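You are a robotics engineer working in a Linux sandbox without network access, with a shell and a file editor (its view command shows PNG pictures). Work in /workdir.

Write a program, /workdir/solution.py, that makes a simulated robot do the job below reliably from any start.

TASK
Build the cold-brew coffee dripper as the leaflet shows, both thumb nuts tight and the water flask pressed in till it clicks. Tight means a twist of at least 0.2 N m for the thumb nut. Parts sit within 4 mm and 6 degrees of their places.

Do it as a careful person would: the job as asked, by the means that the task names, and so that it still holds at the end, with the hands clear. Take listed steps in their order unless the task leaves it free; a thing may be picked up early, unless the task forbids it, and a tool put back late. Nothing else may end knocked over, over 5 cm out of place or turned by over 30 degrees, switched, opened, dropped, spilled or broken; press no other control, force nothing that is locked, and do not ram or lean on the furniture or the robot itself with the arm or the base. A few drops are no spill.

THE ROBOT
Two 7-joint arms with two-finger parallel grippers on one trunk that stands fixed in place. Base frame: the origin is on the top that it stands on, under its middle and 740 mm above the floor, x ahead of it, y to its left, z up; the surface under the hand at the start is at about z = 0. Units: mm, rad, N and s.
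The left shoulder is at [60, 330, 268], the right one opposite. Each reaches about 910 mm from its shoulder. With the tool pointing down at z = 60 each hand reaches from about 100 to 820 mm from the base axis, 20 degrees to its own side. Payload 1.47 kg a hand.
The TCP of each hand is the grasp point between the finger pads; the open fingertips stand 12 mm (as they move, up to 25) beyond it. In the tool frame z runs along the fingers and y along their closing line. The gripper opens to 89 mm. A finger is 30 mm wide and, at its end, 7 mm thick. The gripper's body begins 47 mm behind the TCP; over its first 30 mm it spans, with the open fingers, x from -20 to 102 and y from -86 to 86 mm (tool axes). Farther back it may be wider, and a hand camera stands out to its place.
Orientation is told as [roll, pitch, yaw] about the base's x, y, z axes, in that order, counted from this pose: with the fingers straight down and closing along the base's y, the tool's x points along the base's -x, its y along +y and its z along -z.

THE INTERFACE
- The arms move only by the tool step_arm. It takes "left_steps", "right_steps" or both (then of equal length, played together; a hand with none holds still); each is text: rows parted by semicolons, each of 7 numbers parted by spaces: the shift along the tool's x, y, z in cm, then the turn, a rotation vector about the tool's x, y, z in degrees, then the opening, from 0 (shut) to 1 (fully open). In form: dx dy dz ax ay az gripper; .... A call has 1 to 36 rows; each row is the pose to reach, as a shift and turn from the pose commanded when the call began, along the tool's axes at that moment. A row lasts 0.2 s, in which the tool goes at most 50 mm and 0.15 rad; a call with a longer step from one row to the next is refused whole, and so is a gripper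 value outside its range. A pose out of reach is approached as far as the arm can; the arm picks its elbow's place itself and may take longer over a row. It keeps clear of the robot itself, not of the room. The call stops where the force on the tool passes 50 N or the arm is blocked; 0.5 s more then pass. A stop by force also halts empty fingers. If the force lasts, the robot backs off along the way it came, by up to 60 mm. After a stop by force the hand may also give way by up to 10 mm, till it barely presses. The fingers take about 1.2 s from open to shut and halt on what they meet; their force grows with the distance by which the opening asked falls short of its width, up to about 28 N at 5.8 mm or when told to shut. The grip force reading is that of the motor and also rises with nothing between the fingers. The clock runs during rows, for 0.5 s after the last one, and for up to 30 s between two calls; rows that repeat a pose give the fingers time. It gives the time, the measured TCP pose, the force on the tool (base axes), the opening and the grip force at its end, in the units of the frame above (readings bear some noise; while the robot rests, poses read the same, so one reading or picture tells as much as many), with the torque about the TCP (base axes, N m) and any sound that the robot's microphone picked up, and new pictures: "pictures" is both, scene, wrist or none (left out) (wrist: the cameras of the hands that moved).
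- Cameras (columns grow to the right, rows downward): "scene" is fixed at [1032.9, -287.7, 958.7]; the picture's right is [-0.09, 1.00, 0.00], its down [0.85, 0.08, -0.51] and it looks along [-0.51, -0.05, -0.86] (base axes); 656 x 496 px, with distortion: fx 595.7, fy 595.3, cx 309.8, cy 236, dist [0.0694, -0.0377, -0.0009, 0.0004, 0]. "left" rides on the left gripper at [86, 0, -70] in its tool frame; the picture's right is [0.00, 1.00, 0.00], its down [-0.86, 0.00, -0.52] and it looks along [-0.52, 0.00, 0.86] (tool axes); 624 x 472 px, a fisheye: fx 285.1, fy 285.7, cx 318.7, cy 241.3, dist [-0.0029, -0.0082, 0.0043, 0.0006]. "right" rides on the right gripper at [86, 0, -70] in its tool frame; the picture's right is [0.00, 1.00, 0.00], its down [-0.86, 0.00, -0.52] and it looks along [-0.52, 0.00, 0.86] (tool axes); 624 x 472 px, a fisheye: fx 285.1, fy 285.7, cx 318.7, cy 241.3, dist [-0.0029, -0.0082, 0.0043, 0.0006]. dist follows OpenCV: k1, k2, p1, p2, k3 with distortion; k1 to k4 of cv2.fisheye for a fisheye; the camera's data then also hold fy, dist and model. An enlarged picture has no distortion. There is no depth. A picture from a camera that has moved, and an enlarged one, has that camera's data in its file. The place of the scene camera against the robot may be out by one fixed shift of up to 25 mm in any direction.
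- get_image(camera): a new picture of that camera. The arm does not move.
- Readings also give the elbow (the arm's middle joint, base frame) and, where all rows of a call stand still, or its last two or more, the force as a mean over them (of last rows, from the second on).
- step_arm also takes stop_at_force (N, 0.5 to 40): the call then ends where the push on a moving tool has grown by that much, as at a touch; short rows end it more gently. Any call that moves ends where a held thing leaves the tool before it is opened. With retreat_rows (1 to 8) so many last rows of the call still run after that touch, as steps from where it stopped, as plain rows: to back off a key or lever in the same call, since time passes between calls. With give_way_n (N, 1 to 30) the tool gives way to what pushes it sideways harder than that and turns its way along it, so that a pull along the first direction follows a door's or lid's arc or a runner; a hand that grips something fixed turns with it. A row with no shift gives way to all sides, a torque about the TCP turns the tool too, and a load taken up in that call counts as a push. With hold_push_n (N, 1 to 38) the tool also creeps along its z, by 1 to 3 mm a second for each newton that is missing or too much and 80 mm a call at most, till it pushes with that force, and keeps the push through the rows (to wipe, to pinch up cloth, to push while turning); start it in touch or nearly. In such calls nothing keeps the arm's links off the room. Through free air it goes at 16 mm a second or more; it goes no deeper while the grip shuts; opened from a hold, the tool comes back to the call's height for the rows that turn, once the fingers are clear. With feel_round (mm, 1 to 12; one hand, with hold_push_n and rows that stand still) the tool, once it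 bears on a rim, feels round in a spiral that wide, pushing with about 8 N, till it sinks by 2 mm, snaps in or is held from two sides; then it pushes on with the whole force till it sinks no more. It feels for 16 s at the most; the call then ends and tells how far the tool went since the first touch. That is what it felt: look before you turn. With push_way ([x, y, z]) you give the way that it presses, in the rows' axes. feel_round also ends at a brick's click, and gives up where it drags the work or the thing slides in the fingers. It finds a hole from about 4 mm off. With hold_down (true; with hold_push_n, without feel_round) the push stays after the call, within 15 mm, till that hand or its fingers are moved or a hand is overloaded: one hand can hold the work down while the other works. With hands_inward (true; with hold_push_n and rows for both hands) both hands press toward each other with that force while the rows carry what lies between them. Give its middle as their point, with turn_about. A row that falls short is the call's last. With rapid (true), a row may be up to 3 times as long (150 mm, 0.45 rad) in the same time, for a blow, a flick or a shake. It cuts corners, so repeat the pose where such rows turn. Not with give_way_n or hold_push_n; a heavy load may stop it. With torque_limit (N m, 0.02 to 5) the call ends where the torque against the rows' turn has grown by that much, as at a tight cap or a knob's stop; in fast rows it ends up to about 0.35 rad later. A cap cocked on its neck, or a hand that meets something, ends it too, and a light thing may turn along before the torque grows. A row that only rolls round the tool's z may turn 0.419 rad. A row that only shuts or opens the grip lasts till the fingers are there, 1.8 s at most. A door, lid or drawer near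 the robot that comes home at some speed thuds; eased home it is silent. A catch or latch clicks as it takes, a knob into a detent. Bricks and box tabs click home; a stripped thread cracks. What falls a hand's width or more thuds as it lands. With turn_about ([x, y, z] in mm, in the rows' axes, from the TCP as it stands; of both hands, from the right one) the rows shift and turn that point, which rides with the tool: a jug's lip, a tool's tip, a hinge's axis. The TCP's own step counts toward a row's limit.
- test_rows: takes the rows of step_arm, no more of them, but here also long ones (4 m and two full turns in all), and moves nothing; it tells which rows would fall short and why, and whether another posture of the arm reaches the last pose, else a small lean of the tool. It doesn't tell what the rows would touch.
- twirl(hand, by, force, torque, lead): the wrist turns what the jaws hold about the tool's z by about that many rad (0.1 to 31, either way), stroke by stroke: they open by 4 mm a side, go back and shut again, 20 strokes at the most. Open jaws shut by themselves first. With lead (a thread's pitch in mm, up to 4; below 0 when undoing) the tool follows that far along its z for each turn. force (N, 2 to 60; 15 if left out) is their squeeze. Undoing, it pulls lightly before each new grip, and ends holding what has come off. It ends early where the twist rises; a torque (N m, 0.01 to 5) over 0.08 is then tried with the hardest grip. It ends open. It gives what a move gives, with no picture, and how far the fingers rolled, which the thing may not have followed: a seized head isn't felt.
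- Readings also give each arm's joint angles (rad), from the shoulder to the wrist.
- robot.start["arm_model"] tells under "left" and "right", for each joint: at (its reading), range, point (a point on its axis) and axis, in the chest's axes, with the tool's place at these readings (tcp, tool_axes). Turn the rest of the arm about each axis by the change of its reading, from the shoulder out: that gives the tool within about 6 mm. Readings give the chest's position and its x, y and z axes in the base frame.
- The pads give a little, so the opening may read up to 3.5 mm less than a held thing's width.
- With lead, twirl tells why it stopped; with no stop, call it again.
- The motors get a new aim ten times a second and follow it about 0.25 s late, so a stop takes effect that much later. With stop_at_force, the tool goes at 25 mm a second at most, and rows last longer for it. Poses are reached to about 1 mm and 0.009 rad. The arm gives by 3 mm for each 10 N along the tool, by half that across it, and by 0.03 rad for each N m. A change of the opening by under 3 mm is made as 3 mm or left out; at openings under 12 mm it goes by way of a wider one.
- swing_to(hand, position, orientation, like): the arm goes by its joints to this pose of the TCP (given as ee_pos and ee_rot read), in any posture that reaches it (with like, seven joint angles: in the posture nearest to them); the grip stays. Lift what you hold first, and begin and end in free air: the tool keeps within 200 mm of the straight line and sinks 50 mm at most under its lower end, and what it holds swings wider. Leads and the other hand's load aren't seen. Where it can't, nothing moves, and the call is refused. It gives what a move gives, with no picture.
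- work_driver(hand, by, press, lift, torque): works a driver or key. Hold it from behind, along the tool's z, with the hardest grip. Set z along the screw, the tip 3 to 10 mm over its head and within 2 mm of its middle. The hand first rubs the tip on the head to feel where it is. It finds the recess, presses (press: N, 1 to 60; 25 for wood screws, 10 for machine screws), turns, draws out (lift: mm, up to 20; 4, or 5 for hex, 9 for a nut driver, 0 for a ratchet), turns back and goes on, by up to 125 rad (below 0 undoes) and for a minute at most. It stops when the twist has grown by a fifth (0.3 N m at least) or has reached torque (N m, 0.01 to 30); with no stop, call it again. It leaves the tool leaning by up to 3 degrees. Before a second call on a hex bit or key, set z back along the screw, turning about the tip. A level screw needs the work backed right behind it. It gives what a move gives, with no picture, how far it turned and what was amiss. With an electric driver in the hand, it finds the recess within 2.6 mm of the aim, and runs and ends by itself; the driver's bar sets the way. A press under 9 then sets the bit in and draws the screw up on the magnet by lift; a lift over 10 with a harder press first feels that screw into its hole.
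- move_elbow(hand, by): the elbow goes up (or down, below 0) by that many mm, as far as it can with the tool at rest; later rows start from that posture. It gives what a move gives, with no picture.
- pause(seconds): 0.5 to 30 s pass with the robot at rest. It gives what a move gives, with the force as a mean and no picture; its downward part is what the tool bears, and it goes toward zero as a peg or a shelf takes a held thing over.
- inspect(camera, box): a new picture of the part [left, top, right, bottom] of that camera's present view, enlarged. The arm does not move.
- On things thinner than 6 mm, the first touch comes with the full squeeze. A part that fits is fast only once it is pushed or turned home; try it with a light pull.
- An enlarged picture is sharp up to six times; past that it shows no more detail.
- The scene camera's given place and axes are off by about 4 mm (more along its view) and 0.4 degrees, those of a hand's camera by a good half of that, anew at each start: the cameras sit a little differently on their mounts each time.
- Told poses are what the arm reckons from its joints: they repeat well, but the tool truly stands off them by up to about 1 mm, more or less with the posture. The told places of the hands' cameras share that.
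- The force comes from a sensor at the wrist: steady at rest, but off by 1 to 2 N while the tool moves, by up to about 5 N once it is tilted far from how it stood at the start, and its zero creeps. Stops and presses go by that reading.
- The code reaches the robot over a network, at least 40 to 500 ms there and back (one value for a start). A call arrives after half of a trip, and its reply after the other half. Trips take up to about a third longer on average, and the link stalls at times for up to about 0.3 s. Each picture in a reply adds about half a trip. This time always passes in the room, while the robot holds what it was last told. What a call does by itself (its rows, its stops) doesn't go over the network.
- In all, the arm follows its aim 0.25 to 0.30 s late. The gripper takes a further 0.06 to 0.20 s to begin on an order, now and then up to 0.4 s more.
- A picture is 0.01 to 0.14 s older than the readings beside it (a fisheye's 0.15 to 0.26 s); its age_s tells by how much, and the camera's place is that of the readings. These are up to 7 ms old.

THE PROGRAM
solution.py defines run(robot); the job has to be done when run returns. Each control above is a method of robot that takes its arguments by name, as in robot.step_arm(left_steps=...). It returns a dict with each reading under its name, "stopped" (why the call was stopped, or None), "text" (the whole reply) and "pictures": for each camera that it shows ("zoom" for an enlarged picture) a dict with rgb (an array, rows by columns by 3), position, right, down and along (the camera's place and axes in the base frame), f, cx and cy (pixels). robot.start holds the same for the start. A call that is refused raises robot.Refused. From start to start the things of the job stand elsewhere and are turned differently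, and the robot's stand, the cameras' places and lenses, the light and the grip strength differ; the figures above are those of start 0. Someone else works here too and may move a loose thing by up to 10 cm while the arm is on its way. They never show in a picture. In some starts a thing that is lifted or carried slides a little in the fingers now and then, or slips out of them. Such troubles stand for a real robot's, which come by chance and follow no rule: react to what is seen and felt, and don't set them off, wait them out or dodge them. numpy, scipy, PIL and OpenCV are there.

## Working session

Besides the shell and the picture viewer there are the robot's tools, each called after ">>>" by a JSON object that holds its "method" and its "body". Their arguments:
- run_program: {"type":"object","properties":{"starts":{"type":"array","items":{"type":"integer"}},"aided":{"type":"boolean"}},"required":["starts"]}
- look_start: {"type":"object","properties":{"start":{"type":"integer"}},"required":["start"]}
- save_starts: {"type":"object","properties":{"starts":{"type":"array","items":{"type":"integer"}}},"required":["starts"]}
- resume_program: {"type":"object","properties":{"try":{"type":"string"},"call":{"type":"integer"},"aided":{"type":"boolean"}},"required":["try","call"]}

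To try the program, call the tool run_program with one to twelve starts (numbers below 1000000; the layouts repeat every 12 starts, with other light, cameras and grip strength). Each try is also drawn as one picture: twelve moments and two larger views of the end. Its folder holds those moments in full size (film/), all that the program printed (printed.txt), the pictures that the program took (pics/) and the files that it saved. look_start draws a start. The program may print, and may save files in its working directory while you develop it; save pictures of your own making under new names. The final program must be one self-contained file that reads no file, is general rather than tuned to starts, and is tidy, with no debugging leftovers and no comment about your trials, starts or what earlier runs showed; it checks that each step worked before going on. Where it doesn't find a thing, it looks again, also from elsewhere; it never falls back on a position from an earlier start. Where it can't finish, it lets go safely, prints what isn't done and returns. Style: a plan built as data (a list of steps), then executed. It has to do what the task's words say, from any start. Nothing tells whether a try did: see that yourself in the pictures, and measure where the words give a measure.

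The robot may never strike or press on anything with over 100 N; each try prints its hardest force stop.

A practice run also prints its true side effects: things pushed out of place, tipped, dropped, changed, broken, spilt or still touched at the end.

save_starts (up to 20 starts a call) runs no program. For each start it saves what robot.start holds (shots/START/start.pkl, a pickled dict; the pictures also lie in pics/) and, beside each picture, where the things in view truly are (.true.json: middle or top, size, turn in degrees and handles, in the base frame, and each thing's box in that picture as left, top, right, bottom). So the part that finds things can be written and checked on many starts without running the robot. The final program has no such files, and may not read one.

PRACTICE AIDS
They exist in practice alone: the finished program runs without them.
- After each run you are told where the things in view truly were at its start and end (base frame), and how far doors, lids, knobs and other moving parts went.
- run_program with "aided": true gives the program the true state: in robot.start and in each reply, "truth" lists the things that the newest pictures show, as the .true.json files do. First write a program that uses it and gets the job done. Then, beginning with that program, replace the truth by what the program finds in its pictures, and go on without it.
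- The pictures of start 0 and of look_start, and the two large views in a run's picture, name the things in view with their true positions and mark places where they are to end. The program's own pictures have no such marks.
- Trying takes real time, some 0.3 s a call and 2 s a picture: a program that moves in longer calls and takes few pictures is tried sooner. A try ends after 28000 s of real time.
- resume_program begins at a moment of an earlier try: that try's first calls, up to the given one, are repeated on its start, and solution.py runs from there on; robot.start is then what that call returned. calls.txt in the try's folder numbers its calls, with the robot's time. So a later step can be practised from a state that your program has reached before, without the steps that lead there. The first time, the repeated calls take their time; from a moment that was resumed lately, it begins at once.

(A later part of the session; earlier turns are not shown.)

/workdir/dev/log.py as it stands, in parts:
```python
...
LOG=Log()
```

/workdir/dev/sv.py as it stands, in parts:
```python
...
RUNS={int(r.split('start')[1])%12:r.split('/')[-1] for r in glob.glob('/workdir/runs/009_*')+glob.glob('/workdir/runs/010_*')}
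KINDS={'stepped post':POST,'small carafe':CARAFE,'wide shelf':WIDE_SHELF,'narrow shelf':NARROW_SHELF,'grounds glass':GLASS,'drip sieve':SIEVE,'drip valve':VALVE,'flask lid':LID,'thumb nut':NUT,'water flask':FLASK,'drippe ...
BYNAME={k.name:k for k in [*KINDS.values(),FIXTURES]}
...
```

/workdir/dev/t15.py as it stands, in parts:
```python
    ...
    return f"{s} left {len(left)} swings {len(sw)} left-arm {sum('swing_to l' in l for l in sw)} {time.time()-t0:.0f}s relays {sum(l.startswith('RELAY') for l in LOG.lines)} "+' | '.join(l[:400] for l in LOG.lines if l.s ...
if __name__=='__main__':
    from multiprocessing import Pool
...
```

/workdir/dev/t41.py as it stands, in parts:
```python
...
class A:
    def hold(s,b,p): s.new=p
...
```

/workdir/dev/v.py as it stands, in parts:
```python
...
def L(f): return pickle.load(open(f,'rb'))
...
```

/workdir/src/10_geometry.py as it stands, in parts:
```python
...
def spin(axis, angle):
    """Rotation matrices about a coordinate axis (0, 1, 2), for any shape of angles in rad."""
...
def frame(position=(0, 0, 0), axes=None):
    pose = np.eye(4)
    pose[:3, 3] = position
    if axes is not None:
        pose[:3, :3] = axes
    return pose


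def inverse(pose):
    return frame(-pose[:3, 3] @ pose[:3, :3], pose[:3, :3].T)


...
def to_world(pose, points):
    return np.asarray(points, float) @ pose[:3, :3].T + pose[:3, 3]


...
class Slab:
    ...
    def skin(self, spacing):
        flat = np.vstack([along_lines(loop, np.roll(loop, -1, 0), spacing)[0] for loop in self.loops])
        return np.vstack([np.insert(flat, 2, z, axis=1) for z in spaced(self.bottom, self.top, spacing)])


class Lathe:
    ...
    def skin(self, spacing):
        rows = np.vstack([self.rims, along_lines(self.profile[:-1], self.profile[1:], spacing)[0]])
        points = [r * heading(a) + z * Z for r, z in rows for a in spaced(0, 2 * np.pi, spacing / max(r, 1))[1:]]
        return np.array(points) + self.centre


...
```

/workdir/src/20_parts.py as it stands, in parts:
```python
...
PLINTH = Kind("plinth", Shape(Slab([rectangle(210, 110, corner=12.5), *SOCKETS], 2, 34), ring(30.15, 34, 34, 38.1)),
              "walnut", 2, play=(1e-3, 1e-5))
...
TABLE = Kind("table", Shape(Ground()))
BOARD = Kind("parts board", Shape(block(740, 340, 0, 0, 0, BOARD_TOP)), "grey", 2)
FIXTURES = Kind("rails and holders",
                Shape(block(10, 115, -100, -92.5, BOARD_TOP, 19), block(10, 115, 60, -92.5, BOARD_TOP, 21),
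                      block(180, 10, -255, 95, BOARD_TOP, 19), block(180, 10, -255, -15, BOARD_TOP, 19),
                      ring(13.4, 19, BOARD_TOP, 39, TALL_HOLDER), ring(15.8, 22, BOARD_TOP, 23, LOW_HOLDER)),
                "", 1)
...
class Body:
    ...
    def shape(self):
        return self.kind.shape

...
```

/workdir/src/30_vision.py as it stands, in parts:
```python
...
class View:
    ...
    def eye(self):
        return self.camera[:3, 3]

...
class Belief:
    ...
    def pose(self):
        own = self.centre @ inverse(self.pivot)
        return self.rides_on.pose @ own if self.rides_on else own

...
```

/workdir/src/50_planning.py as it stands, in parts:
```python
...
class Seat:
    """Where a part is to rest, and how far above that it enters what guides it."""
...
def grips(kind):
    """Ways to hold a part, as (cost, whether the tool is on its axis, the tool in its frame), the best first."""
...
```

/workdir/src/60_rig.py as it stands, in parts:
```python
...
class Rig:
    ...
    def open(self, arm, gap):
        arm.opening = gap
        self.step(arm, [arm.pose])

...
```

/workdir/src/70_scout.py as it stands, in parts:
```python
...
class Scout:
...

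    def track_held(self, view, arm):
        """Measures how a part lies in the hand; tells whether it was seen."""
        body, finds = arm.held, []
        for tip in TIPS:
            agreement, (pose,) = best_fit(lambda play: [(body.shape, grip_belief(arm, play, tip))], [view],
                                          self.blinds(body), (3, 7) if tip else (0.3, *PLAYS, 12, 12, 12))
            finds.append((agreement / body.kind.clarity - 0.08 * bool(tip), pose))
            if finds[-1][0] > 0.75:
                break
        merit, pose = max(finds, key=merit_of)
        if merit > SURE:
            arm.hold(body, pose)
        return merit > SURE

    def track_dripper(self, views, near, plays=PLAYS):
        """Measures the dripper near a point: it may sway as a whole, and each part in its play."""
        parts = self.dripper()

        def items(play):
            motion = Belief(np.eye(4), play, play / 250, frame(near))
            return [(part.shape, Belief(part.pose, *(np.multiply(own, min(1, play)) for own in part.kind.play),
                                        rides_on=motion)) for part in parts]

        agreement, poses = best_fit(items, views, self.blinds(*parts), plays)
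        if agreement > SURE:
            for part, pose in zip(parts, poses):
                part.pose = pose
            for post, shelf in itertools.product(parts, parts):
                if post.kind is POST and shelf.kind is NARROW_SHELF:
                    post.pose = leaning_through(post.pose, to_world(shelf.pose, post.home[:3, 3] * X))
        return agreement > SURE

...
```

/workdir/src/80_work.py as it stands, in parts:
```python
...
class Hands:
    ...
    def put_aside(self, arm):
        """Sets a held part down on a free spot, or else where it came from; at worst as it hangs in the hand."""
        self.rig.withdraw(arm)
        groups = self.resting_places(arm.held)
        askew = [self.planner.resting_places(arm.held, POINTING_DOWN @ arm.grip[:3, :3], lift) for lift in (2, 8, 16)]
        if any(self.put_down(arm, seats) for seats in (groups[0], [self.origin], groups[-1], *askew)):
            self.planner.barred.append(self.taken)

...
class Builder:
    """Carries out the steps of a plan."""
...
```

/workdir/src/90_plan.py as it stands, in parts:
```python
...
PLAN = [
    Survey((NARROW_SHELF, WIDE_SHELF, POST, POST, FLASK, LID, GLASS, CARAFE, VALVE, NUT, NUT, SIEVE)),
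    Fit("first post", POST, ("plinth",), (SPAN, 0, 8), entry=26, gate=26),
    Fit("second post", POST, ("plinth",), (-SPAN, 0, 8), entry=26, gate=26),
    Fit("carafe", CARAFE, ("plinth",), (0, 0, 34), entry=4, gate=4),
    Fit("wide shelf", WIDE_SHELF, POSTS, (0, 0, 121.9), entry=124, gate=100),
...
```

```bash
cd /workdir/dev && cat > t44.py <<'EOF'
"""put_aside for tipped grips on the kinematic fake"""
import v,sv,fake,os
from sv import *
exec(open('log.py').read(),v.__dict__); LOG=v.LOG; LOG.save=lambda:None
REF=L('ref.pkl')
def one(a):
    s,kname,tip,slide=a
    LOG.lines.clear(); t0=time.time()
    class F(fake.Fake):
        def step_arm(f,**k):
            r=super().step_arm(**k); r['stopped']=None; r['text']=''; return r
    robot=F(s); robot.r.update(stopped=None,text=''); b=Builder(robot,PLAN)
    ref=[Body(BYNAME[n],p) for n,p,a in REF[s]]; board=[x for x in ref if x.kind is BOARD][0]
    b.bodies[:]=[Body(TABLE,board.pose),*ref]
    if not any(x.kind is FIXTURES for x in ref): b.bodies.append(Body(FIXTURES,board.pose))
    b.scout.one(PLINTH).home=np.eye(4)
    for n in ('track','track_held','track_dripper','examine'): setattr(b.scout,n,lambda *a:True)
    b.rig.close_up=lambda *a:1
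    arm=b.rig.arms['right']; kind=BYNAME[kname]; body=b.scout.one(kind)
    b.hands.origin=Seat(body.pose); b.hands.taken=('right',frame())
    tool=grips(kind)[0][2]; mid=frame(Z*np.mean(kind.grip[:2]))
    g=inverse(tool)@mid@frame(axes=spin(1,tip))@inverse(mid); g[2,3]+=slide
    arm.hold(body,arm.pose@g)
    calls=[]; pd=b.hands.put_down
    def put_down(arm,seats):
        r=pd(arm,seats); calls.append(r); return r
    b.hands.put_down=put_down
    b.hands.put_aside(arm)
    low=to_world(body.pose,kind.shape.skin(3))[:,2].min()
    return f"{a} {calls} held={bool(arm.held)} tilt {np.degrees(body.tilt):.0f} lowest after -6 descend {low:.1f} {time.time()-t0:.0f}s"
if __name__=='__main__':
    from multiprocessing import Pool
    for r in Pool(2).imap(one,[(9,'thumb nut',t,sl) for t in (.8,-.8) for sl in (0,-8)]+[(9,k,t,-3) for k in ('sieve','lid','narrow shelf','valve') for t in (.7,-.7)]): print(r)
EOF
python3 t44.py 2>&1 | tail -20
```

```text
(9, 'thumb nut', 0.8, 0) [False, False, True] held=False tilt 90 lowest after -6 descend 6.7 1s
(9, 'thumb nut', 0.8, -8) [False, False, False, True] held=False tilt 46 lowest after -6 descend 10.4 1s
(9, 'thumb nut', -0.8, 0) [False, False, True] held=False tilt 90 lowest after -6 descend 7.7 0s
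(9, 'thumb nut', -0.8, -8) [False, False, False, True] held=False tilt 46 lowest after -6 descend 10.5 1s
(9, 'sieve', 0.7, -3) [True] held=False tilt 0 lowest after -6 descend 4.7 1s
(9, 'sieve', -0.7, -3) [True] held=False tilt 0 lowest after -6 descend 4.7 1s
(9, 'lid', 0.7, -3) [True] held=False tilt 0 lowest after -6 descend 4.7 1s
(9, 'lid', -0.7, -3) [True] held=False tilt 0 lowest after -6 descend 4.7 1s
(9, 'narrow shelf', 0.7, -3) [False, False, False, True] held=False tilt 40 lowest after -6 descend 7.7 0s
(9, 'narrow shelf', -0.7, -3) [False, False, False, True] held=False tilt 40 lowest after -6 descend 6.7 0s
(9, 'valve', 0.7, -3) [True] held=False tilt 90 lowest after -6 descend 6.7 1s
(9, 'valve', -0.7, -3) [False, True] held=False tilt 1 lowest after -6 descend 4.9 1s
```

>>> {"method": "run_program", "body": {"starts": [93,105,96,97,98,99,100,101,102,103,104,106]}}

```text
start 93: the program ran to its end; ended at 1639 s after 703 calls; force stops 0; side effects: none; picture: runs/030_start93/film.png
truly, at the start (base frame, mm): stepped post middle [438.0, -184.0, 27.0], turned 55.0 degrees; stepped post middle [484.0, -138.0, 27.0], turned 55.0 degrees; small carafe middle [137.0, -255.0, 42.0], turned -99.0 degrees; wide shelf middle [509.0, -396.0, 24.0], turned -135.0 degrees; grounds glass middle [157.0, 156.0, 28.0], turned 46.0 degrees; drip sieve middle [340.0, 29.0, 31.0], turned 12.0 degrees; narrow shelf middle [587.0, -474.0, 24.0], turned -135.0 degrees; drip valve middle [255.0, 9.0, 34.0], turned -139.0 degrees; flask lid middle [78.0, -183.0, 20.0], turned -169.0 degrees; thumb nut middle [774.0, -427.0, 8.0], turned 11.0 degrees; thumb nut middle [607.0, -149.0, 8.0], turned 83.0 degrees; water flask middle [306.0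, -76.0, 40.0], turned -53.0 degrees; dripper plinth middle [354.0, -269.0, 30.0], turned 135.0 degrees; dripper parts board middle [396.0, -226.0, 20.0], turned 135.0 degrees; dripper leaflet middle [348.0, -666.0, 133.0], turned 140.0 degrees
truly, at the end (base frame, mm): stepped post middle [300.0, -216.0, 142.0], turned -136.0 degrees; stepped post middle [407.0, -322.0, 142.0], turned -137.0 degrees; small carafe middle [355.0, -269.0, 84.0], turned -96.0 degrees; wide shelf middle [353.0, -269.0, 146.0], turned 135.0 degrees; grounds glass middle [354.0, -269.0, 164.0], turned -133.0 degrees; drip sieve middle [356.0, -268.0, 194.0], turned -19.0 degrees; narrow shelf middle [354.0, -268.0, 246.0], turned -45.0 degrees; drip valve middle [354.0, -269.0, 246.0], turned -108.0 degrees; flask lid middle [355.0, -269.0, 348.0], turned -154.0 degrees; thumb nut middle [407.0, -322.0, 259.0], turned -4.0 degrees; thumb nut middle [300.0, -215.0, 259.0], turned 179.0 degrees; water flask middle [354.0, -269.0, 298.0], turned 79.0 degrees; water filter funnel middle [-28.0, -933.0, 339.0], turned -135.0 degrees; dripper leaflet middle [348.0, -666.0, 133.0], turned 140.0 degrees; filter jug middle [-10.0, -915.0, 235.0], turned -135.0 degrees
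The dripper is built.

start 105: the program ran to its end; ended at 2058 s after 796 calls; force stops 0; side effects: none; picture: runs/030_start105/film.png
truly, at the start (base frame, mm): stepped post middle [438.0, -184.0, 27.0], turned 55.0 degrees; stepped post middle [484.0, -138.0, 27.0], turned 55.0 degrees; small carafe middle [137.0, -255.0, 42.0], turned -99.0 degrees; wide shelf middle [509.0, -396.0, 24.0], turned -135.0 degrees; grounds glass middle [157.0, 156.0, 28.0], turned 46.0 degrees; drip sieve middle [340.0, 29.0, 31.0], turned 12.0 degrees; narrow shelf middle [587.0, -474.0, 24.0], turned -135.0 degrees; drip valve middle [255.0, 9.0, 34.0], turned -139.0 degrees; flask lid middle [78.0, -183.0, 20.0], turned -169.0 degrees; thumb nut middle [774.0, -427.0, 8.0], turned 11.0 degrees; thumb nut middle [607.0, -149.0, 8.0], turned 83.0 degrees; water flask middle [306.0, -76.0, 40.0], turned -53.0 degrees; dripper plinth middle [354.0, -269.0, 30.0], turned 135.0 degrees; dripper parts board middle [396.0, -226.0, 20.0], turned 135.0 degrees; dripper leaflet middle [348.0, -666.0, 133.0], turned 140.0 degrees
truly, at the end (base frame, mm): stepped post middle [407.0, -322.0, 142.0], turned -137.0 degrees; stepped post middle [301.0, -216.0, 142.0], turned -137.0 degrees; small carafe middle [355.0, -269.0, 84.0], turned -97.0 degrees; wide shelf middle [354.0, -269.0, 146.0], turned 135.0 degrees; grounds glass middle [355.0, -268.0, 164.0], turned -133.0 degrees; drip sieve middle [356.0, -267.0, 194.0], turned -4.0 degrees; narrow shelf middle [354.0, -268.0, 246.0], turned -45.0 degrees; drip valve middle [354.0, -268.0, 246.0], turned 176.0 degrees; flask lid middle [354.0, -268.0, 348.0], turned -154.0 degrees; thumb nut middle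 [407.0, -322.0, 259.0], turned -6.0 degrees; thumb nut middle [301.0, -216.0, 259.0], turned -170.0 degrees; water flask middle [354.0, -268.0, 298.0], turned 95.0 degrees; water filter funnel middle [-28.0, -933.0, 339.0], turned -135.0 degrees; dripper leaflet middle [348.0, -666.0, 133.0], turned 140.0 degrees; filter jug middle [-10.0, -915.0, 235.0], turned -135.0 degrees
set in the sieve: the sieve isn't where it was
The dripper is built.

start 96: the program ran to its end; ended at 1310 s after 560 calls; force stops 0; side effects: none; picture: runs/030_start96/film.png
truly, at the start (base frame, mm): stepped post middle [438.0, -184.0, 27.0], turned 51.0 degrees; stepped post middle [484.0, -138.0, 27.0], turned 51.0 degrees; small carafe middle [196.0, -309.0, 44.0], turned 161.0 degrees; wide shelf middle [509.0, -396.0, 24.0], turned -135.0 degrees; grounds glass middle [225.0, -95.0, 46.0], turned 175.0 degrees; drip sieve middle [378.0, 0.0, 31.0], turned -56.0 degrees; narrow shelf middle [587.0, -474.0, 24.0], turned -135.0 degrees; drip valve middle [170.0, -218.0, 34.0], turned -98.0 degrees; flask lid middle [77.0, -112.0, 26.0], turned 15.0 degrees; thumb nut middle [709.0, -375.0, 19.0], turned -100.0 degrees; thumb nut middle [697.0, -249.0, 8.0], turned 62.0 degrees; water flask middle [200.0, 70.0, 40.0], turned -165.0 degrees; dripper leaflet middle [377.0, -683.0, 133.0], turned 137.0 degrees; dripper parts board middle [396.0, -226.0, 20.0], turned 135.0 degrees; dripper plinth middle [354.0, -269.0, 30.0], turned 135.0 degrees
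truly, at the end (base frame, mm): stepped post middle [407.0, -322.0, 142.0], turned -137.0 degrees; stepped post middle [300.0, -215.0, 142.0], turned -135.0 degrees; small carafe middle [353.0, -268.0, 84.0], turned -120.0 degrees; wide shelf middle [354.0, -268.0, 146.0], turned 135.0 degrees; grounds glass middle [354.0, -268.0, 164.0], turned 130.0 degrees; drip sieve middle [355.0, -267.0, 194.0], turned -85.0 degrees; narrow shelf middle [353.0, -269.0, 246.0], turned -44.0 degrees; drip valve middle [353.0, -268.0, 246.0], turned 8.0 degrees; flask lid middle [353.0, -269.0, 348.0], turned -45.0 degrees; thumb nut middle [407.0, -322.0, 259.0], turned -117.0 degrees; thumb nut middle [300.0, -215.0, 259.0], turned 59.0 degrees; water flask middle [353.0, -268.0, 298.0], turned 5.0 degrees; filter jug middle [-10.0, -915.0, 235.0], turned -135.0 degrees; dripper leaflet middle [377.0, -683.0, 133.0], turned 137.0 degrees
The dripper is built.

start 97: the program ran to its end; ended at 1810 s after 729 calls; force stops 0; side effects: none; picture: runs/030_start97/film.png
truly, at the start (base frame, mm): stepped post middle [438.0, -184.0, 27.0], turned 51.0 degrees; stepped post middle [484.0, -138.0, 27.0], turned 51.0 degrees; small carafe middle [127.0, -230.0, 45.0], turned -125.0 degrees; wide shelf middle [509.0, -396.0, 24.0], turned -135.0 degrees; grounds glass middle [262.0, -85.0, 46.0], turned 135.0 degrees; drip sieve middle [185.0, -153.0, 31.0], turned -174.0 degrees; narrow shelf middle [587.0, -474.0, 24.0], turned -135.0 degrees; drip valve middle [246.0, 11.0, 34.0], turned -59.0 degrees; flask lid middle [113.0, -85.0, 26.0], turned 135.0 degrees; thumb nut middle [450.0, -20.0, 8.0], turned 45.0 degrees; thumb nut middle [629.0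, -232.0, 19.0], turned 2.0 degrees; water flask middle [328.0, -30.0, 40.0], turned 175.0 degrees; dripper plinth middle [354.0, -269.0, 30.0], turned 135.0 degrees; dripper leaflet middle [402.0, -713.0, 133.0], turned 140.0 degrees; dripper parts board middle [396.0, -226.0, 20.0], turned 135.0 degrees
truly, at the end (base frame, mm): stepped post middle [301.0, -216.0, 142.0], turned -137.0 degrees; stepped post middle [407.0, -321.0, 142.0], turned -137.0 degrees; small carafe middle [354.0, -267.0, 84.0], turned -105.0 degrees; wide shelf middle [354.0, -269.0, 146.0], turned 135.0 degrees; grounds glass middle [354.0, -268.0, 164.0], turned 95.0 degrees; drip sieve middle [356.0, -267.0, 194.0], turned -161.0 degrees; narrow shelf middle [354.0, -269.0, 246.0], turned -45.0 degrees; drip valve middle [354.0, -269.0, 246.0], turned -44.0 degrees; flask lid middle [354.0, -268.0, 348.0], turned 75.0 degrees; thumb nut middle [406.0, -321.0, 259.0], turned 6.0 degrees; thumb nut middle [301.0, -216.0, 259.0], turned -7.0 degrees; water flask middle [354.0, -269.0, 298.0], turned 41.0 degrees; water filter funnel middle [-28.0, -933.0, 339.0], turned -135.0 degrees; filter jug middle [-10.0, -915.0, 235.0], turned -135.0 degrees; dripper leaflet middle [402.0, -713.0, 133.0], turned 140.0 degrees
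set in the carafe: the carafe doesn't go in
set in the grounds glass: the grounds glass slipped out of the fingers
set in the grounds glass: the grounds glass isn't where it was
The dripper is built.

start 98: the program ran to its end; ended at 1666 s after 600 calls; force stops 0; side effects: none; picture: runs/030_start98/film.png
truly, at the start (base frame, mm): stepped post middle [438.0, -184.0, 27.0], turned 52.0 degrees; stepped post middle [484.0, -138.0, 27.0], turned 52.0 degrees; small carafe middle [83.0, -130.0, 50.0], turned 120.0 degrees; wide shelf middle [509.0, -396.0, 24.0], turned -135.0 degrees; grounds glass middle [203.0, 93.0, 46.0], turned 11.0 degrees; drip sieve middle [456.0, -25.0, 27.0], turned -176.0 degrees; narrow shelf middle [587.0, -474.0, 24.0], turned -135.0 degrees; drip valve middle [356.0, 86.0, 17.0], turned 23.0 degrees; flask lid middle [149.0, -45.0, 26.0], turned 82.0 degrees; thumb nut middle [371.0, -424.0, 19.0], turned -159.0 degrees; thumb nut middle [718.0, -283.0, 8.0], turned -159.0 degrees; water flask middle [178.0, -292.0, 32.0], turned -112.0 degrees; dripper plinth middle [354.0, -269.0, 30.0], turned 135.0 degrees; dripper leaflet middle [388.0, -686.0, 133.0], turned 137.0 degrees; dripper parts board middle [396.0, -226.0, 20.0], turned 135.0 degrees
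truly, at the end (base frame, mm): stepped post middle [301.0, -216.0, 142.0], turned -137.0 degrees; stepped post middle [406.0, -322.0, 142.0], turned -138.0 degrees; small carafe middle [352.0, -268.0, 84.0], turned 169.0 degrees; wide shelf middle [354.0, -268.0, 146.0], turned 135.0 degrees; grounds glass middle [355.0, -269.0, 164.0], turned -49.0 degrees; drip sieve middle [357.0, -269.0, 194.0], turned 155.0 degrees; narrow shelf middle [354.0, -269.0, 246.0], turned -45.0 degrees; drip valve middle [354.0, -269.0, 246.0], turned -171.0 degrees; flask lid middle [355.0, -268.0, 348.0], turned 37.0 degrees; thumb nut middle [301.0, -215.0, 259.0], turned -139.0 degrees; thumb nut middle [406.0, -322.0, 259.0], turned -150.0 degrees; water flask middle [354.0, -269.0, 298.0], turned -179.0 degrees; water filter funnel middle [-28.0, -933.0, 339.0], turned -135.0 degrees; filter jug middle [-10.0, -915.0, 235.0], turned -135.0 degrees; dripper leaflet middle [388.0, -686.0, 133.0], turned 137.0 degrees
set in the wide shelf: the wide shelf slipped out of the fingers
The dripper is built.

start 99: the program ran to its end; ended at 1418 s after 566 calls; force stops 0; side effects: none; picture: runs/030_start99/film.png
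truly, at the start (base frame, mm): stepped post middle [438.0, -184.0, 27.0], turned 53.0 degrees; stepped post middle [484.0, -138.0, 27.0], turned 53.0 degrees; small carafe middle [165.0, -144.0, 50.0], turned -52.0 degrees; wide shelf middle [509.0, -396.0, 24.0], turned -135.0 degrees; grounds glass middle [334.0, -28.0, 46.0], turned 79.0 degrees; drip sieve middle [403.0, 32.0, 26.0], turned 128.0 degrees; narrow shelf middle [587.0, -474.0, 24.0], turned -135.0 degrees; drip valve middle [91.0, -181.0, 23.0], turned -117.0 degrees; flask lid middle [185.0, 123.0, 20.0], turned -166.0 degrees; thumb nut middle [704.0, -268.0, 8.0], turned 177.0 degrees; thumb nut middle [516.0, -90.0, 11.0], turned 130.0 degrees; water flask middle [208.0, -67.0, 40.0], turned 134.0 degrees; dripper leaflet middle [376.0, -657.0, 133.0], turned 135.0 degrees; dripper plinth middle [354.0, -269.0, 30.0], turned 135.0 degrees; dripper parts board middle [396.0, -226.0, 20.0], turned 135.0 degrees
truly, at the end (base frame, mm): stepped post middle [301.0, -216.0, 142.0], turned -137.0 degrees; stepped post middle [407.0, -321.0, 142.0], turned -136.0 degrees; small carafe middle [353.0, -267.0, 84.0], turned -27.0 degrees; wide shelf middle [354.0, -269.0, 146.0], turned 135.0 degrees; grounds glass middle [354.0, -269.0, 164.0], turned 20.0 degrees; drip sieve middle [355.0, -269.0, 194.0], turned 98.0 degrees; narrow shelf middle [354.0, -268.0, 246.0], turned -45.0 degrees; drip valve middle [355.0, -269.0, 246.0], turned -86.0 degrees; flask lid middle [355.0, -268.0, 348.0], turned 130.0 degrees; thumb nut middle [301.0, -216.0, 259.0], turned -176.0 degrees; thumb nut middle [407.0, -321.0, 259.0], turned 91.0 degrees; water flask middle [355.0, -269.0, 298.0], turned 73.0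 degrees; water filter funnel middle [-28.0, -933.0, 339.0], turned -135.0 degrees; filter jug middle [-10.0, -915.0, 235.0], turned -135.0 degrees; dripper leaflet middle [376.0, -657.0, 133.0], turned 135.0 degrees
The dripper is built.

start 100: the program ran to its end; ended at 1342 s after 555 calls; force stops 0; side effects: none; picture: runs/030_start100/film.png
truly, at the start (base frame, mm): stepped post middle [438.0, -184.0, 27.0], turned 57.0 degrees; stepped post middle [484.0, -138.0, 27.0], turned 57.0 degrees; small carafe middle [116.0, -227.0, 44.0], turned -127.0 degrees; wide shelf middle [509.0, -396.0, 24.0], turned -135.0 degrees; grounds glass middle [274.0, -109.0, 46.0], turned -136.0 degrees; drip sieve middle [368.0, 2.0, 31.0], turned -92.0 degrees; narrow shelf middle [587.0, -474.0, 24.0], turned -135.0 degrees; drip valve middle [177.0, 117.0, 23.0], turned 128.0 degrees; flask lid middle [113.0, -85.0, 26.0], turned 135.0 degrees; thumb nut middle [708.0, -371.0, 19.0], turned -97.0 degrees; thumb nut middle [714.0, -457.0, 8.0], turned 50.0 degrees; water flask middle [197.0, -146.0, 40.0], turned -146.0 degrees; dripper leaflet middle [404.0, -712.0, 133.0], turned 123.0 degrees; dripper parts board middle [396.0, -226.0, 20.0], turned 135.0 degrees; dripper plinth middle [354.0, -269.0, 30.0], turned 135.0 degrees
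truly, at the end (base frame, mm): stepped post middle [301.0, -216.0, 142.0], turned -135.0 degrees; stepped post middle [407.0, -322.0, 142.0], turned -137.0 degrees; small carafe middle [354.0, -268.0, 84.0], turned -155.0 degrees; wide shelf middle [354.0, -268.0, 146.0], turned 135.0 degrees; grounds glass middle [355.0, -268.0, 164.0], turned -151.0 degrees; drip sieve middle [356.0, -267.0, 194.0], turned -121.0 degrees; narrow shelf middle [354.0, -269.0, 246.0], turned -44.0 degrees; drip valve middle [355.0, -269.0, 246.0], turned 68.0 degrees; flask lid middle [355.0, -269.0, 348.0], turned 75.0 degrees; thumb nut middle [407.0, -321.0, 259.0], turned -93.0 degrees; thumb nut middle [301.0, -216.0, 259.0], turned 73.0 degrees; water flask middle [355.0, -269.0, 298.0], turned 67.0 degrees; filter jug middle [-10.0, -915.0, 235.0], turned -135.0 degrees; dripper leaflet middle [404.0, -712.0, 133.0], turned 123.0 degrees
The dripper is built.

start 101: the program ran to its end; ended at 1864 s after 742 calls; force stops 0; side effects: none; picture: runs/030_start101/film.png
truly, at the start (base frame, mm): stepped post middle [438.0, -184.0, 27.0], turned 48.0 degrees; stepped post middle [484.0, -138.0, 27.0], turned 48.0 degrees; small carafe middle [190.0, -343.0, 28.0], turned -36.0 degrees; wide shelf middle [509.0, -396.0, 24.0], turned -135.0 degrees; grounds glass middle [284.0, -90.0, 46.0], turned 23.0 degrees; drip sieve middle [160.0, 96.0, 25.0], turned -120.0 degrees; narrow shelf middle [587.0, -474.0, 24.0], turned -135.0 degrees; drip valve middle [204.0, 48.0, 28.0], turned 110.0 degrees; flask lid middle [88.0, -186.0, 21.0], turned -43.0 degrees; thumb nut middle [474.0, -68.0, 19.0], turned 70.0 degrees; thumb nut middle [343.0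, -407.0, 19.0], turned -152.0 degrees; water flask middle [134.0, 13.0, 40.0], turned 144.0 degrees; dripper plinth middle [354.0, -269.0, 30.0], turned 135.0 degrees; dripper parts board middle [396.0, -226.0, 20.0], turned 135.0 degrees; dripper leaflet middle [355.0, -697.0, 133.0], turned 121.0 degrees
truly, at the end (base frame, mm): stepped post middle [407.0, -322.0, 142.0], turned -138.0 degrees; stepped post middle [301.0, -215.0, 142.0], turned -137.0 degrees; small carafe middle [352.0, -269.0, 84.0], turned -11.0 degrees; wide shelf middle [354.0, -268.0, 146.0], turned 135.0 degrees; grounds glass middle [354.0, -268.0, 164.0], turned -22.0 degrees; drip sieve middle [355.0, -267.0, 194.0], turned -40.0 degrees; narrow shelf middle [354.0, -268.0, 246.0], turned -44.0 degrees; drip valve middle [354.0, -268.0, 246.0], turned -154.0 degrees; flask lid middle [354.0, -267.0, 348.0], turned 2.0 degrees; thumb nut middle [301.0, -215.0, 259.0], turned 43.0 degrees; thumb nut middle [407.0, -322.0, 259.0], turned -146.0 degrees; water flask middle [354.0, -268.0, 298.0], turned 108.0 degrees; filter jug middle [-10.0, -915.0, 235.0], turned -135.0 degrees; dripper leaflet middle [355.0, -697.0, 133.0], turned 121.0 degrees
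set in the carafe: the carafe doesn't go in
set in the carafe: the carafe doesn't go in
tighten the second nut: the second nut didn't take the twist
The dripper is built.

start 102: the program ran to its end; ended at 1523 s after 599 calls; force stops 0; side effects: none; picture: runs/030_start102/film.png
truly, at the start (base frame, mm): stepped post middle [438.0, -184.0, 27.0], turned 48.0 degrees; stepped post middle [484.0, -138.0, 27.0], turned 48.0 degrees; small carafe middle [365.0, -20.0, 50.0], turned 44.0 degrees; wide shelf middle [509.0, -396.0, 24.0], turned -135.0 degrees; grounds glass middle [246.0, -96.0, 46.0], turned -102.0 degrees; drip sieve middle [211.0, 93.0, 31.0], turned -66.0 degrees; narrow shelf middle [587.0, -474.0, 24.0], turned -135.0 degrees; drip valve middle [120.0, -72.0, 34.0], turned -10.0 degrees; flask lid middle [71.0, -160.0, 22.0], turned -40.0 degrees; thumb nut middle [646.0, -245.0, 19.0], turned -39.0 degrees; thumb nut middle [712.0, -287.0, 12.0], turned 155.0 degrees; water flask middle [167.0, -241.0, 40.0], turned -116.0 degrees; dripper leaflet middle [440.0, -704.0, 133.0], turned 137.0 degrees; dripper plinth middle [354.0, -269.0, 30.0], turned 135.0 degrees; dripper parts board middle [396.0, -226.0, 20.0], turned 135.0 degrees
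truly, at the end (base frame, mm): stepped post middle [406.0, -321.0, 142.0], turned -137.0 degrees; stepped post middle [301.0, -216.0, 142.0], turned -135.0 degrees; small carafe middle [353.0, -270.0, 84.0], turned 107.0 degrees; wide shelf middle [354.0, -269.0, 146.0], turned 135.0 degrees; grounds glass middle [354.0, -268.0, 164.0], turned -132.0 degrees; drip sieve middle [356.0, -268.0, 194.0], turned -126.0 degrees; narrow shelf middle [354.0, -268.0, 246.0], turned -44.0 degrees; drip valve middle [354.0, -268.0, 246.0], turned -85.0 degrees; flask lid middle [353.0, -268.0, 348.0], turned 38.0 degrees; thumb nut middle [301.0, -216.0, 259.0], turned -48.0 degrees; thumb nut middle [406.0, -321.0, 259.0], turned -102.0 degrees; water flask middle [354.0, -268.0, 298.0], turned -71.0 degrees; filter jug middle [-10.0, -915.0, 235.0], turned -135.0 degrees
The dripper is built.

start 103: the program ran to its end; ended at 1471 s after 626 calls; force stops 0; side effects: none; picture: runs/030_start103/film.png
truly, at the start (base frame, mm): stepped post middle [438.0, -184.0, 27.0], turned 50.0 degrees; stepped post middle [484.0, -138.0, 27.0], turned 50.0 degrees; small carafe middle [208.0, -191.0, 50.0], turned 4.0 degrees; wide shelf middle [509.0, -396.0, 24.0], turned -135.0 degrees; grounds glass middle [262.0, -49.0, 46.0], turned 153.0 degrees; drip sieve middle [126.0, -122.0, 31.0], turned -61.0 degrees; narrow shelf middle [587.0, -474.0, 24.0], turned -135.0 degrees; drip valve middle [173.0, 101.0, 23.0], turned -108.0 degrees; flask lid middle [98.0, -206.0, 17.0], turned 50.0 degrees; thumb nut middle [586.0, -156.0, 8.0], turned -168.0 degrees; thumb nut middle [627.0, -201.0, 11.0], turned 152.0 degrees; water flask middle [123.0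, 7.0, 40.0], turned -89.0 degrees; dripper leaflet middle [392.0, -665.0, 133.0], turned 137.0 degrees; dripper plinth middle [354.0, -269.0, 30.0], turned 135.0 degrees; dripper parts board middle [396.0, -226.0, 20.0], turned 135.0 degrees
truly, at the end (base frame, mm): stepped post middle [407.0, -321.0, 142.0], turned -138.0 degrees; stepped post middle [301.0, -215.0, 142.0], turned -137.0 degrees; small carafe middle [353.0, -267.0, 84.0], turned -36.0 degrees; wide shelf middle [354.0, -268.0, 146.0], turned 135.0 degrees; grounds glass middle [354.0, -268.0, 164.0], turned 108.0 degrees; drip sieve middle [356.0, -268.0, 194.0], turned -106.0 degrees; narrow shelf middle [355.0, -268.0, 246.0], turned -45.0 degrees; drip valve middle [354.0, -268.0, 246.0], turned -169.0 degrees; flask lid middle [354.0, -268.0, 348.0], turned 95.0 degrees; thumb nut middle [407.0, -321.0, 259.0], turned -179.0 degrees; thumb nut middle [301.0, -215.0, 259.0], turned 145.0 degrees; water flask middle [354.0, -267.0, 298.0], turned 141.0 degrees; water filter funnel middle [-28.0, -933.0, 339.0], turned -135.0 degrees; filter jug middle [-10.0, -915.0, 235.0], turned -135.0 degrees; dripper leaflet middle [392.0, -665.0, 133.0], turned 137.0 degrees
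set in the sieve: the sieve isn't where it was
set in the flask: the flask has moved
The dripper is built.

start 104: the program ran to its end; ended at 1420 s after 588 calls; force stops 0; side effects: none; picture: runs/030_start104/film.png
truly, at the start (base frame, mm): stepped post middle [438.0, -184.0, 27.0], turned 53.0 degrees; stepped post middle [484.0, -138.0, 27.0], turned 53.0 degrees; small carafe middle [178.0, -286.0, 45.0], turned -22.0 degrees; wide shelf middle [509.0, -396.0, 24.0], turned -135.0 degrees; grounds glass middle [234.0, -169.0, 46.0], turned 165.0 degrees; drip sieve middle [130.0, 48.0, 27.0], turned 14.0 degrees; narrow shelf middle [587.0, -474.0, 24.0], turned -135.0 degrees; drip valve middle [83.0, -175.0, 23.0], turned 176.0 degrees; flask lid middle [212.0, 96.0, 26.0], turned 147.0 degrees; thumb nut middle [507.0, -81.0, 11.0], turned 122.0 degrees; thumb nut middle [767.0, -332.0, 8.0], turned 25.0 degrees; water flask middle [250.0, 9.0, 40.0], turned -169.0 degrees; dripper leaflet middle [368.0, -650.0, 133.0], turned 144.0 degrees; dripper plinth middle [354.0, -269.0, 30.0], turned 135.0 degrees; dripper parts board middle [396.0, -226.0, 20.0], turned 135.0 degrees
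truly, at the end (base frame, mm): stepped post middle [301.0, -216.0, 142.0], turned -136.0 degrees; stepped post middle [406.0, -321.0, 142.0], turned -137.0 degrees; small carafe middle [352.0, -269.0, 84.0], turned 28.0 degrees; wide shelf middle [354.0, -269.0, 146.0], turned 135.0 degrees; grounds glass middle [353.0, -269.0, 164.0], turned 147.0 degrees; drip sieve middle [355.0, -268.0, 194.0], turned 55.0 degrees; narrow shelf middle [354.0, -268.0, 246.0], turned -45.0 degrees; drip valve middle [355.0, -268.0, 246.0], turned -139.0 degrees; flask lid middle [355.0, -269.0, 348.0], turned 83.0 degrees; thumb nut middle [406.0, -321.0, 259.0], turned 82.0 degrees; thumb nut middle [301.0, -216.0, 259.0], turned 31.0 degrees; water flask middle [355.0, -268.0, 298.0], turned 65.0 degrees; water filter funnel middle [-28.0, -933.0, 339.0], turned -135.0 degrees; filter jug middle [-10.0, -915.0, 235.0], turned -135.0 degrees; dripper leaflet middle [368.0, -650.0, 133.0], turned 144.0 degrees
The dripper is built.

start 106: the program ran to its end; ended at 1345 s after 559 calls; force stops 0; side effects: none; picture: runs/030_start106/film.png
truly, at the start (base frame, mm): stepped post middle [438.0, -184.0, 27.0], turned 58.0 degrees; stepped post middle [484.0, -138.0, 27.0], turned 58.0 degrees; small carafe middle [210.0, -170.0, 50.0], turned -126.0 degrees; wide shelf middle [509.0, -396.0, 24.0], turned -135.0 degrees; grounds glass middle [331.0, 0.0, 46.0], turned -36.0 degrees; drip sieve middle [172.0, 92.0, 27.0], turned -72.0 degrees; narrow shelf middle [587.0, -474.0, 24.0], turned -135.0 degrees; drip valve middle [330.0, 96.0, 23.0], turned -34.0 degrees; flask lid middle [163.0, -252.0, 22.0], turned 40.0 degrees; thumb nut middle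 [673.0, -348.0, 19.0], turned -8.0 degrees; thumb nut middle [722.0, -411.0, 19.0], turned 24.0 degrees; water flask middle [117.0, -101.0, 40.0], turned 134.0 degrees; dripper leaflet middle [343.0, -680.0, 133.0], turned 135.0 degrees; dripper parts board middle [396.0, -226.0, 20.0], turned 135.0 degrees; dripper plinth middle [354.0, -269.0, 30.0], turned 135.0 degrees
truly, at the end (base frame, mm): stepped post middle [300.0, -215.0, 142.0], turned -137.0 degrees; stepped post middle [407.0, -322.0, 142.0], turned -137.0 degrees; small carafe middle [352.0, -268.0, 84.0], turned -152.0 degrees; wide shelf middle [354.0, -268.0, 146.0], turned 135.0 degrees; grounds glass middle [354.0, -269.0, 164.0], turned -81.0 degrees; drip sieve middle [355.0, -268.0, 194.0], turned 19.0 degrees; narrow shelf middle [354.0, -269.0, 246.0], turned -44.0 degrees; drip valve middle [354.0, -269.0, 246.0], turned 43.0 degrees; flask lid middle [354.0, -270.0, 348.0], turned 116.0 degrees; thumb nut middle [300.0, -215.0, 259.0], turned -4.0 degrees; thumb nut middle [407.0, -322.0, 259.0], turned 31.0 degrees; water flask middle [354.0, -269.0, 298.0], turned 121.0 degrees; dripper leaflet middle [343.0, -680.0, 133.0], turned 135.0 degrees; filter jug middle [-10.0, -915.0, 235.0], turned -135.0 degrees
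The dripper is built.
```

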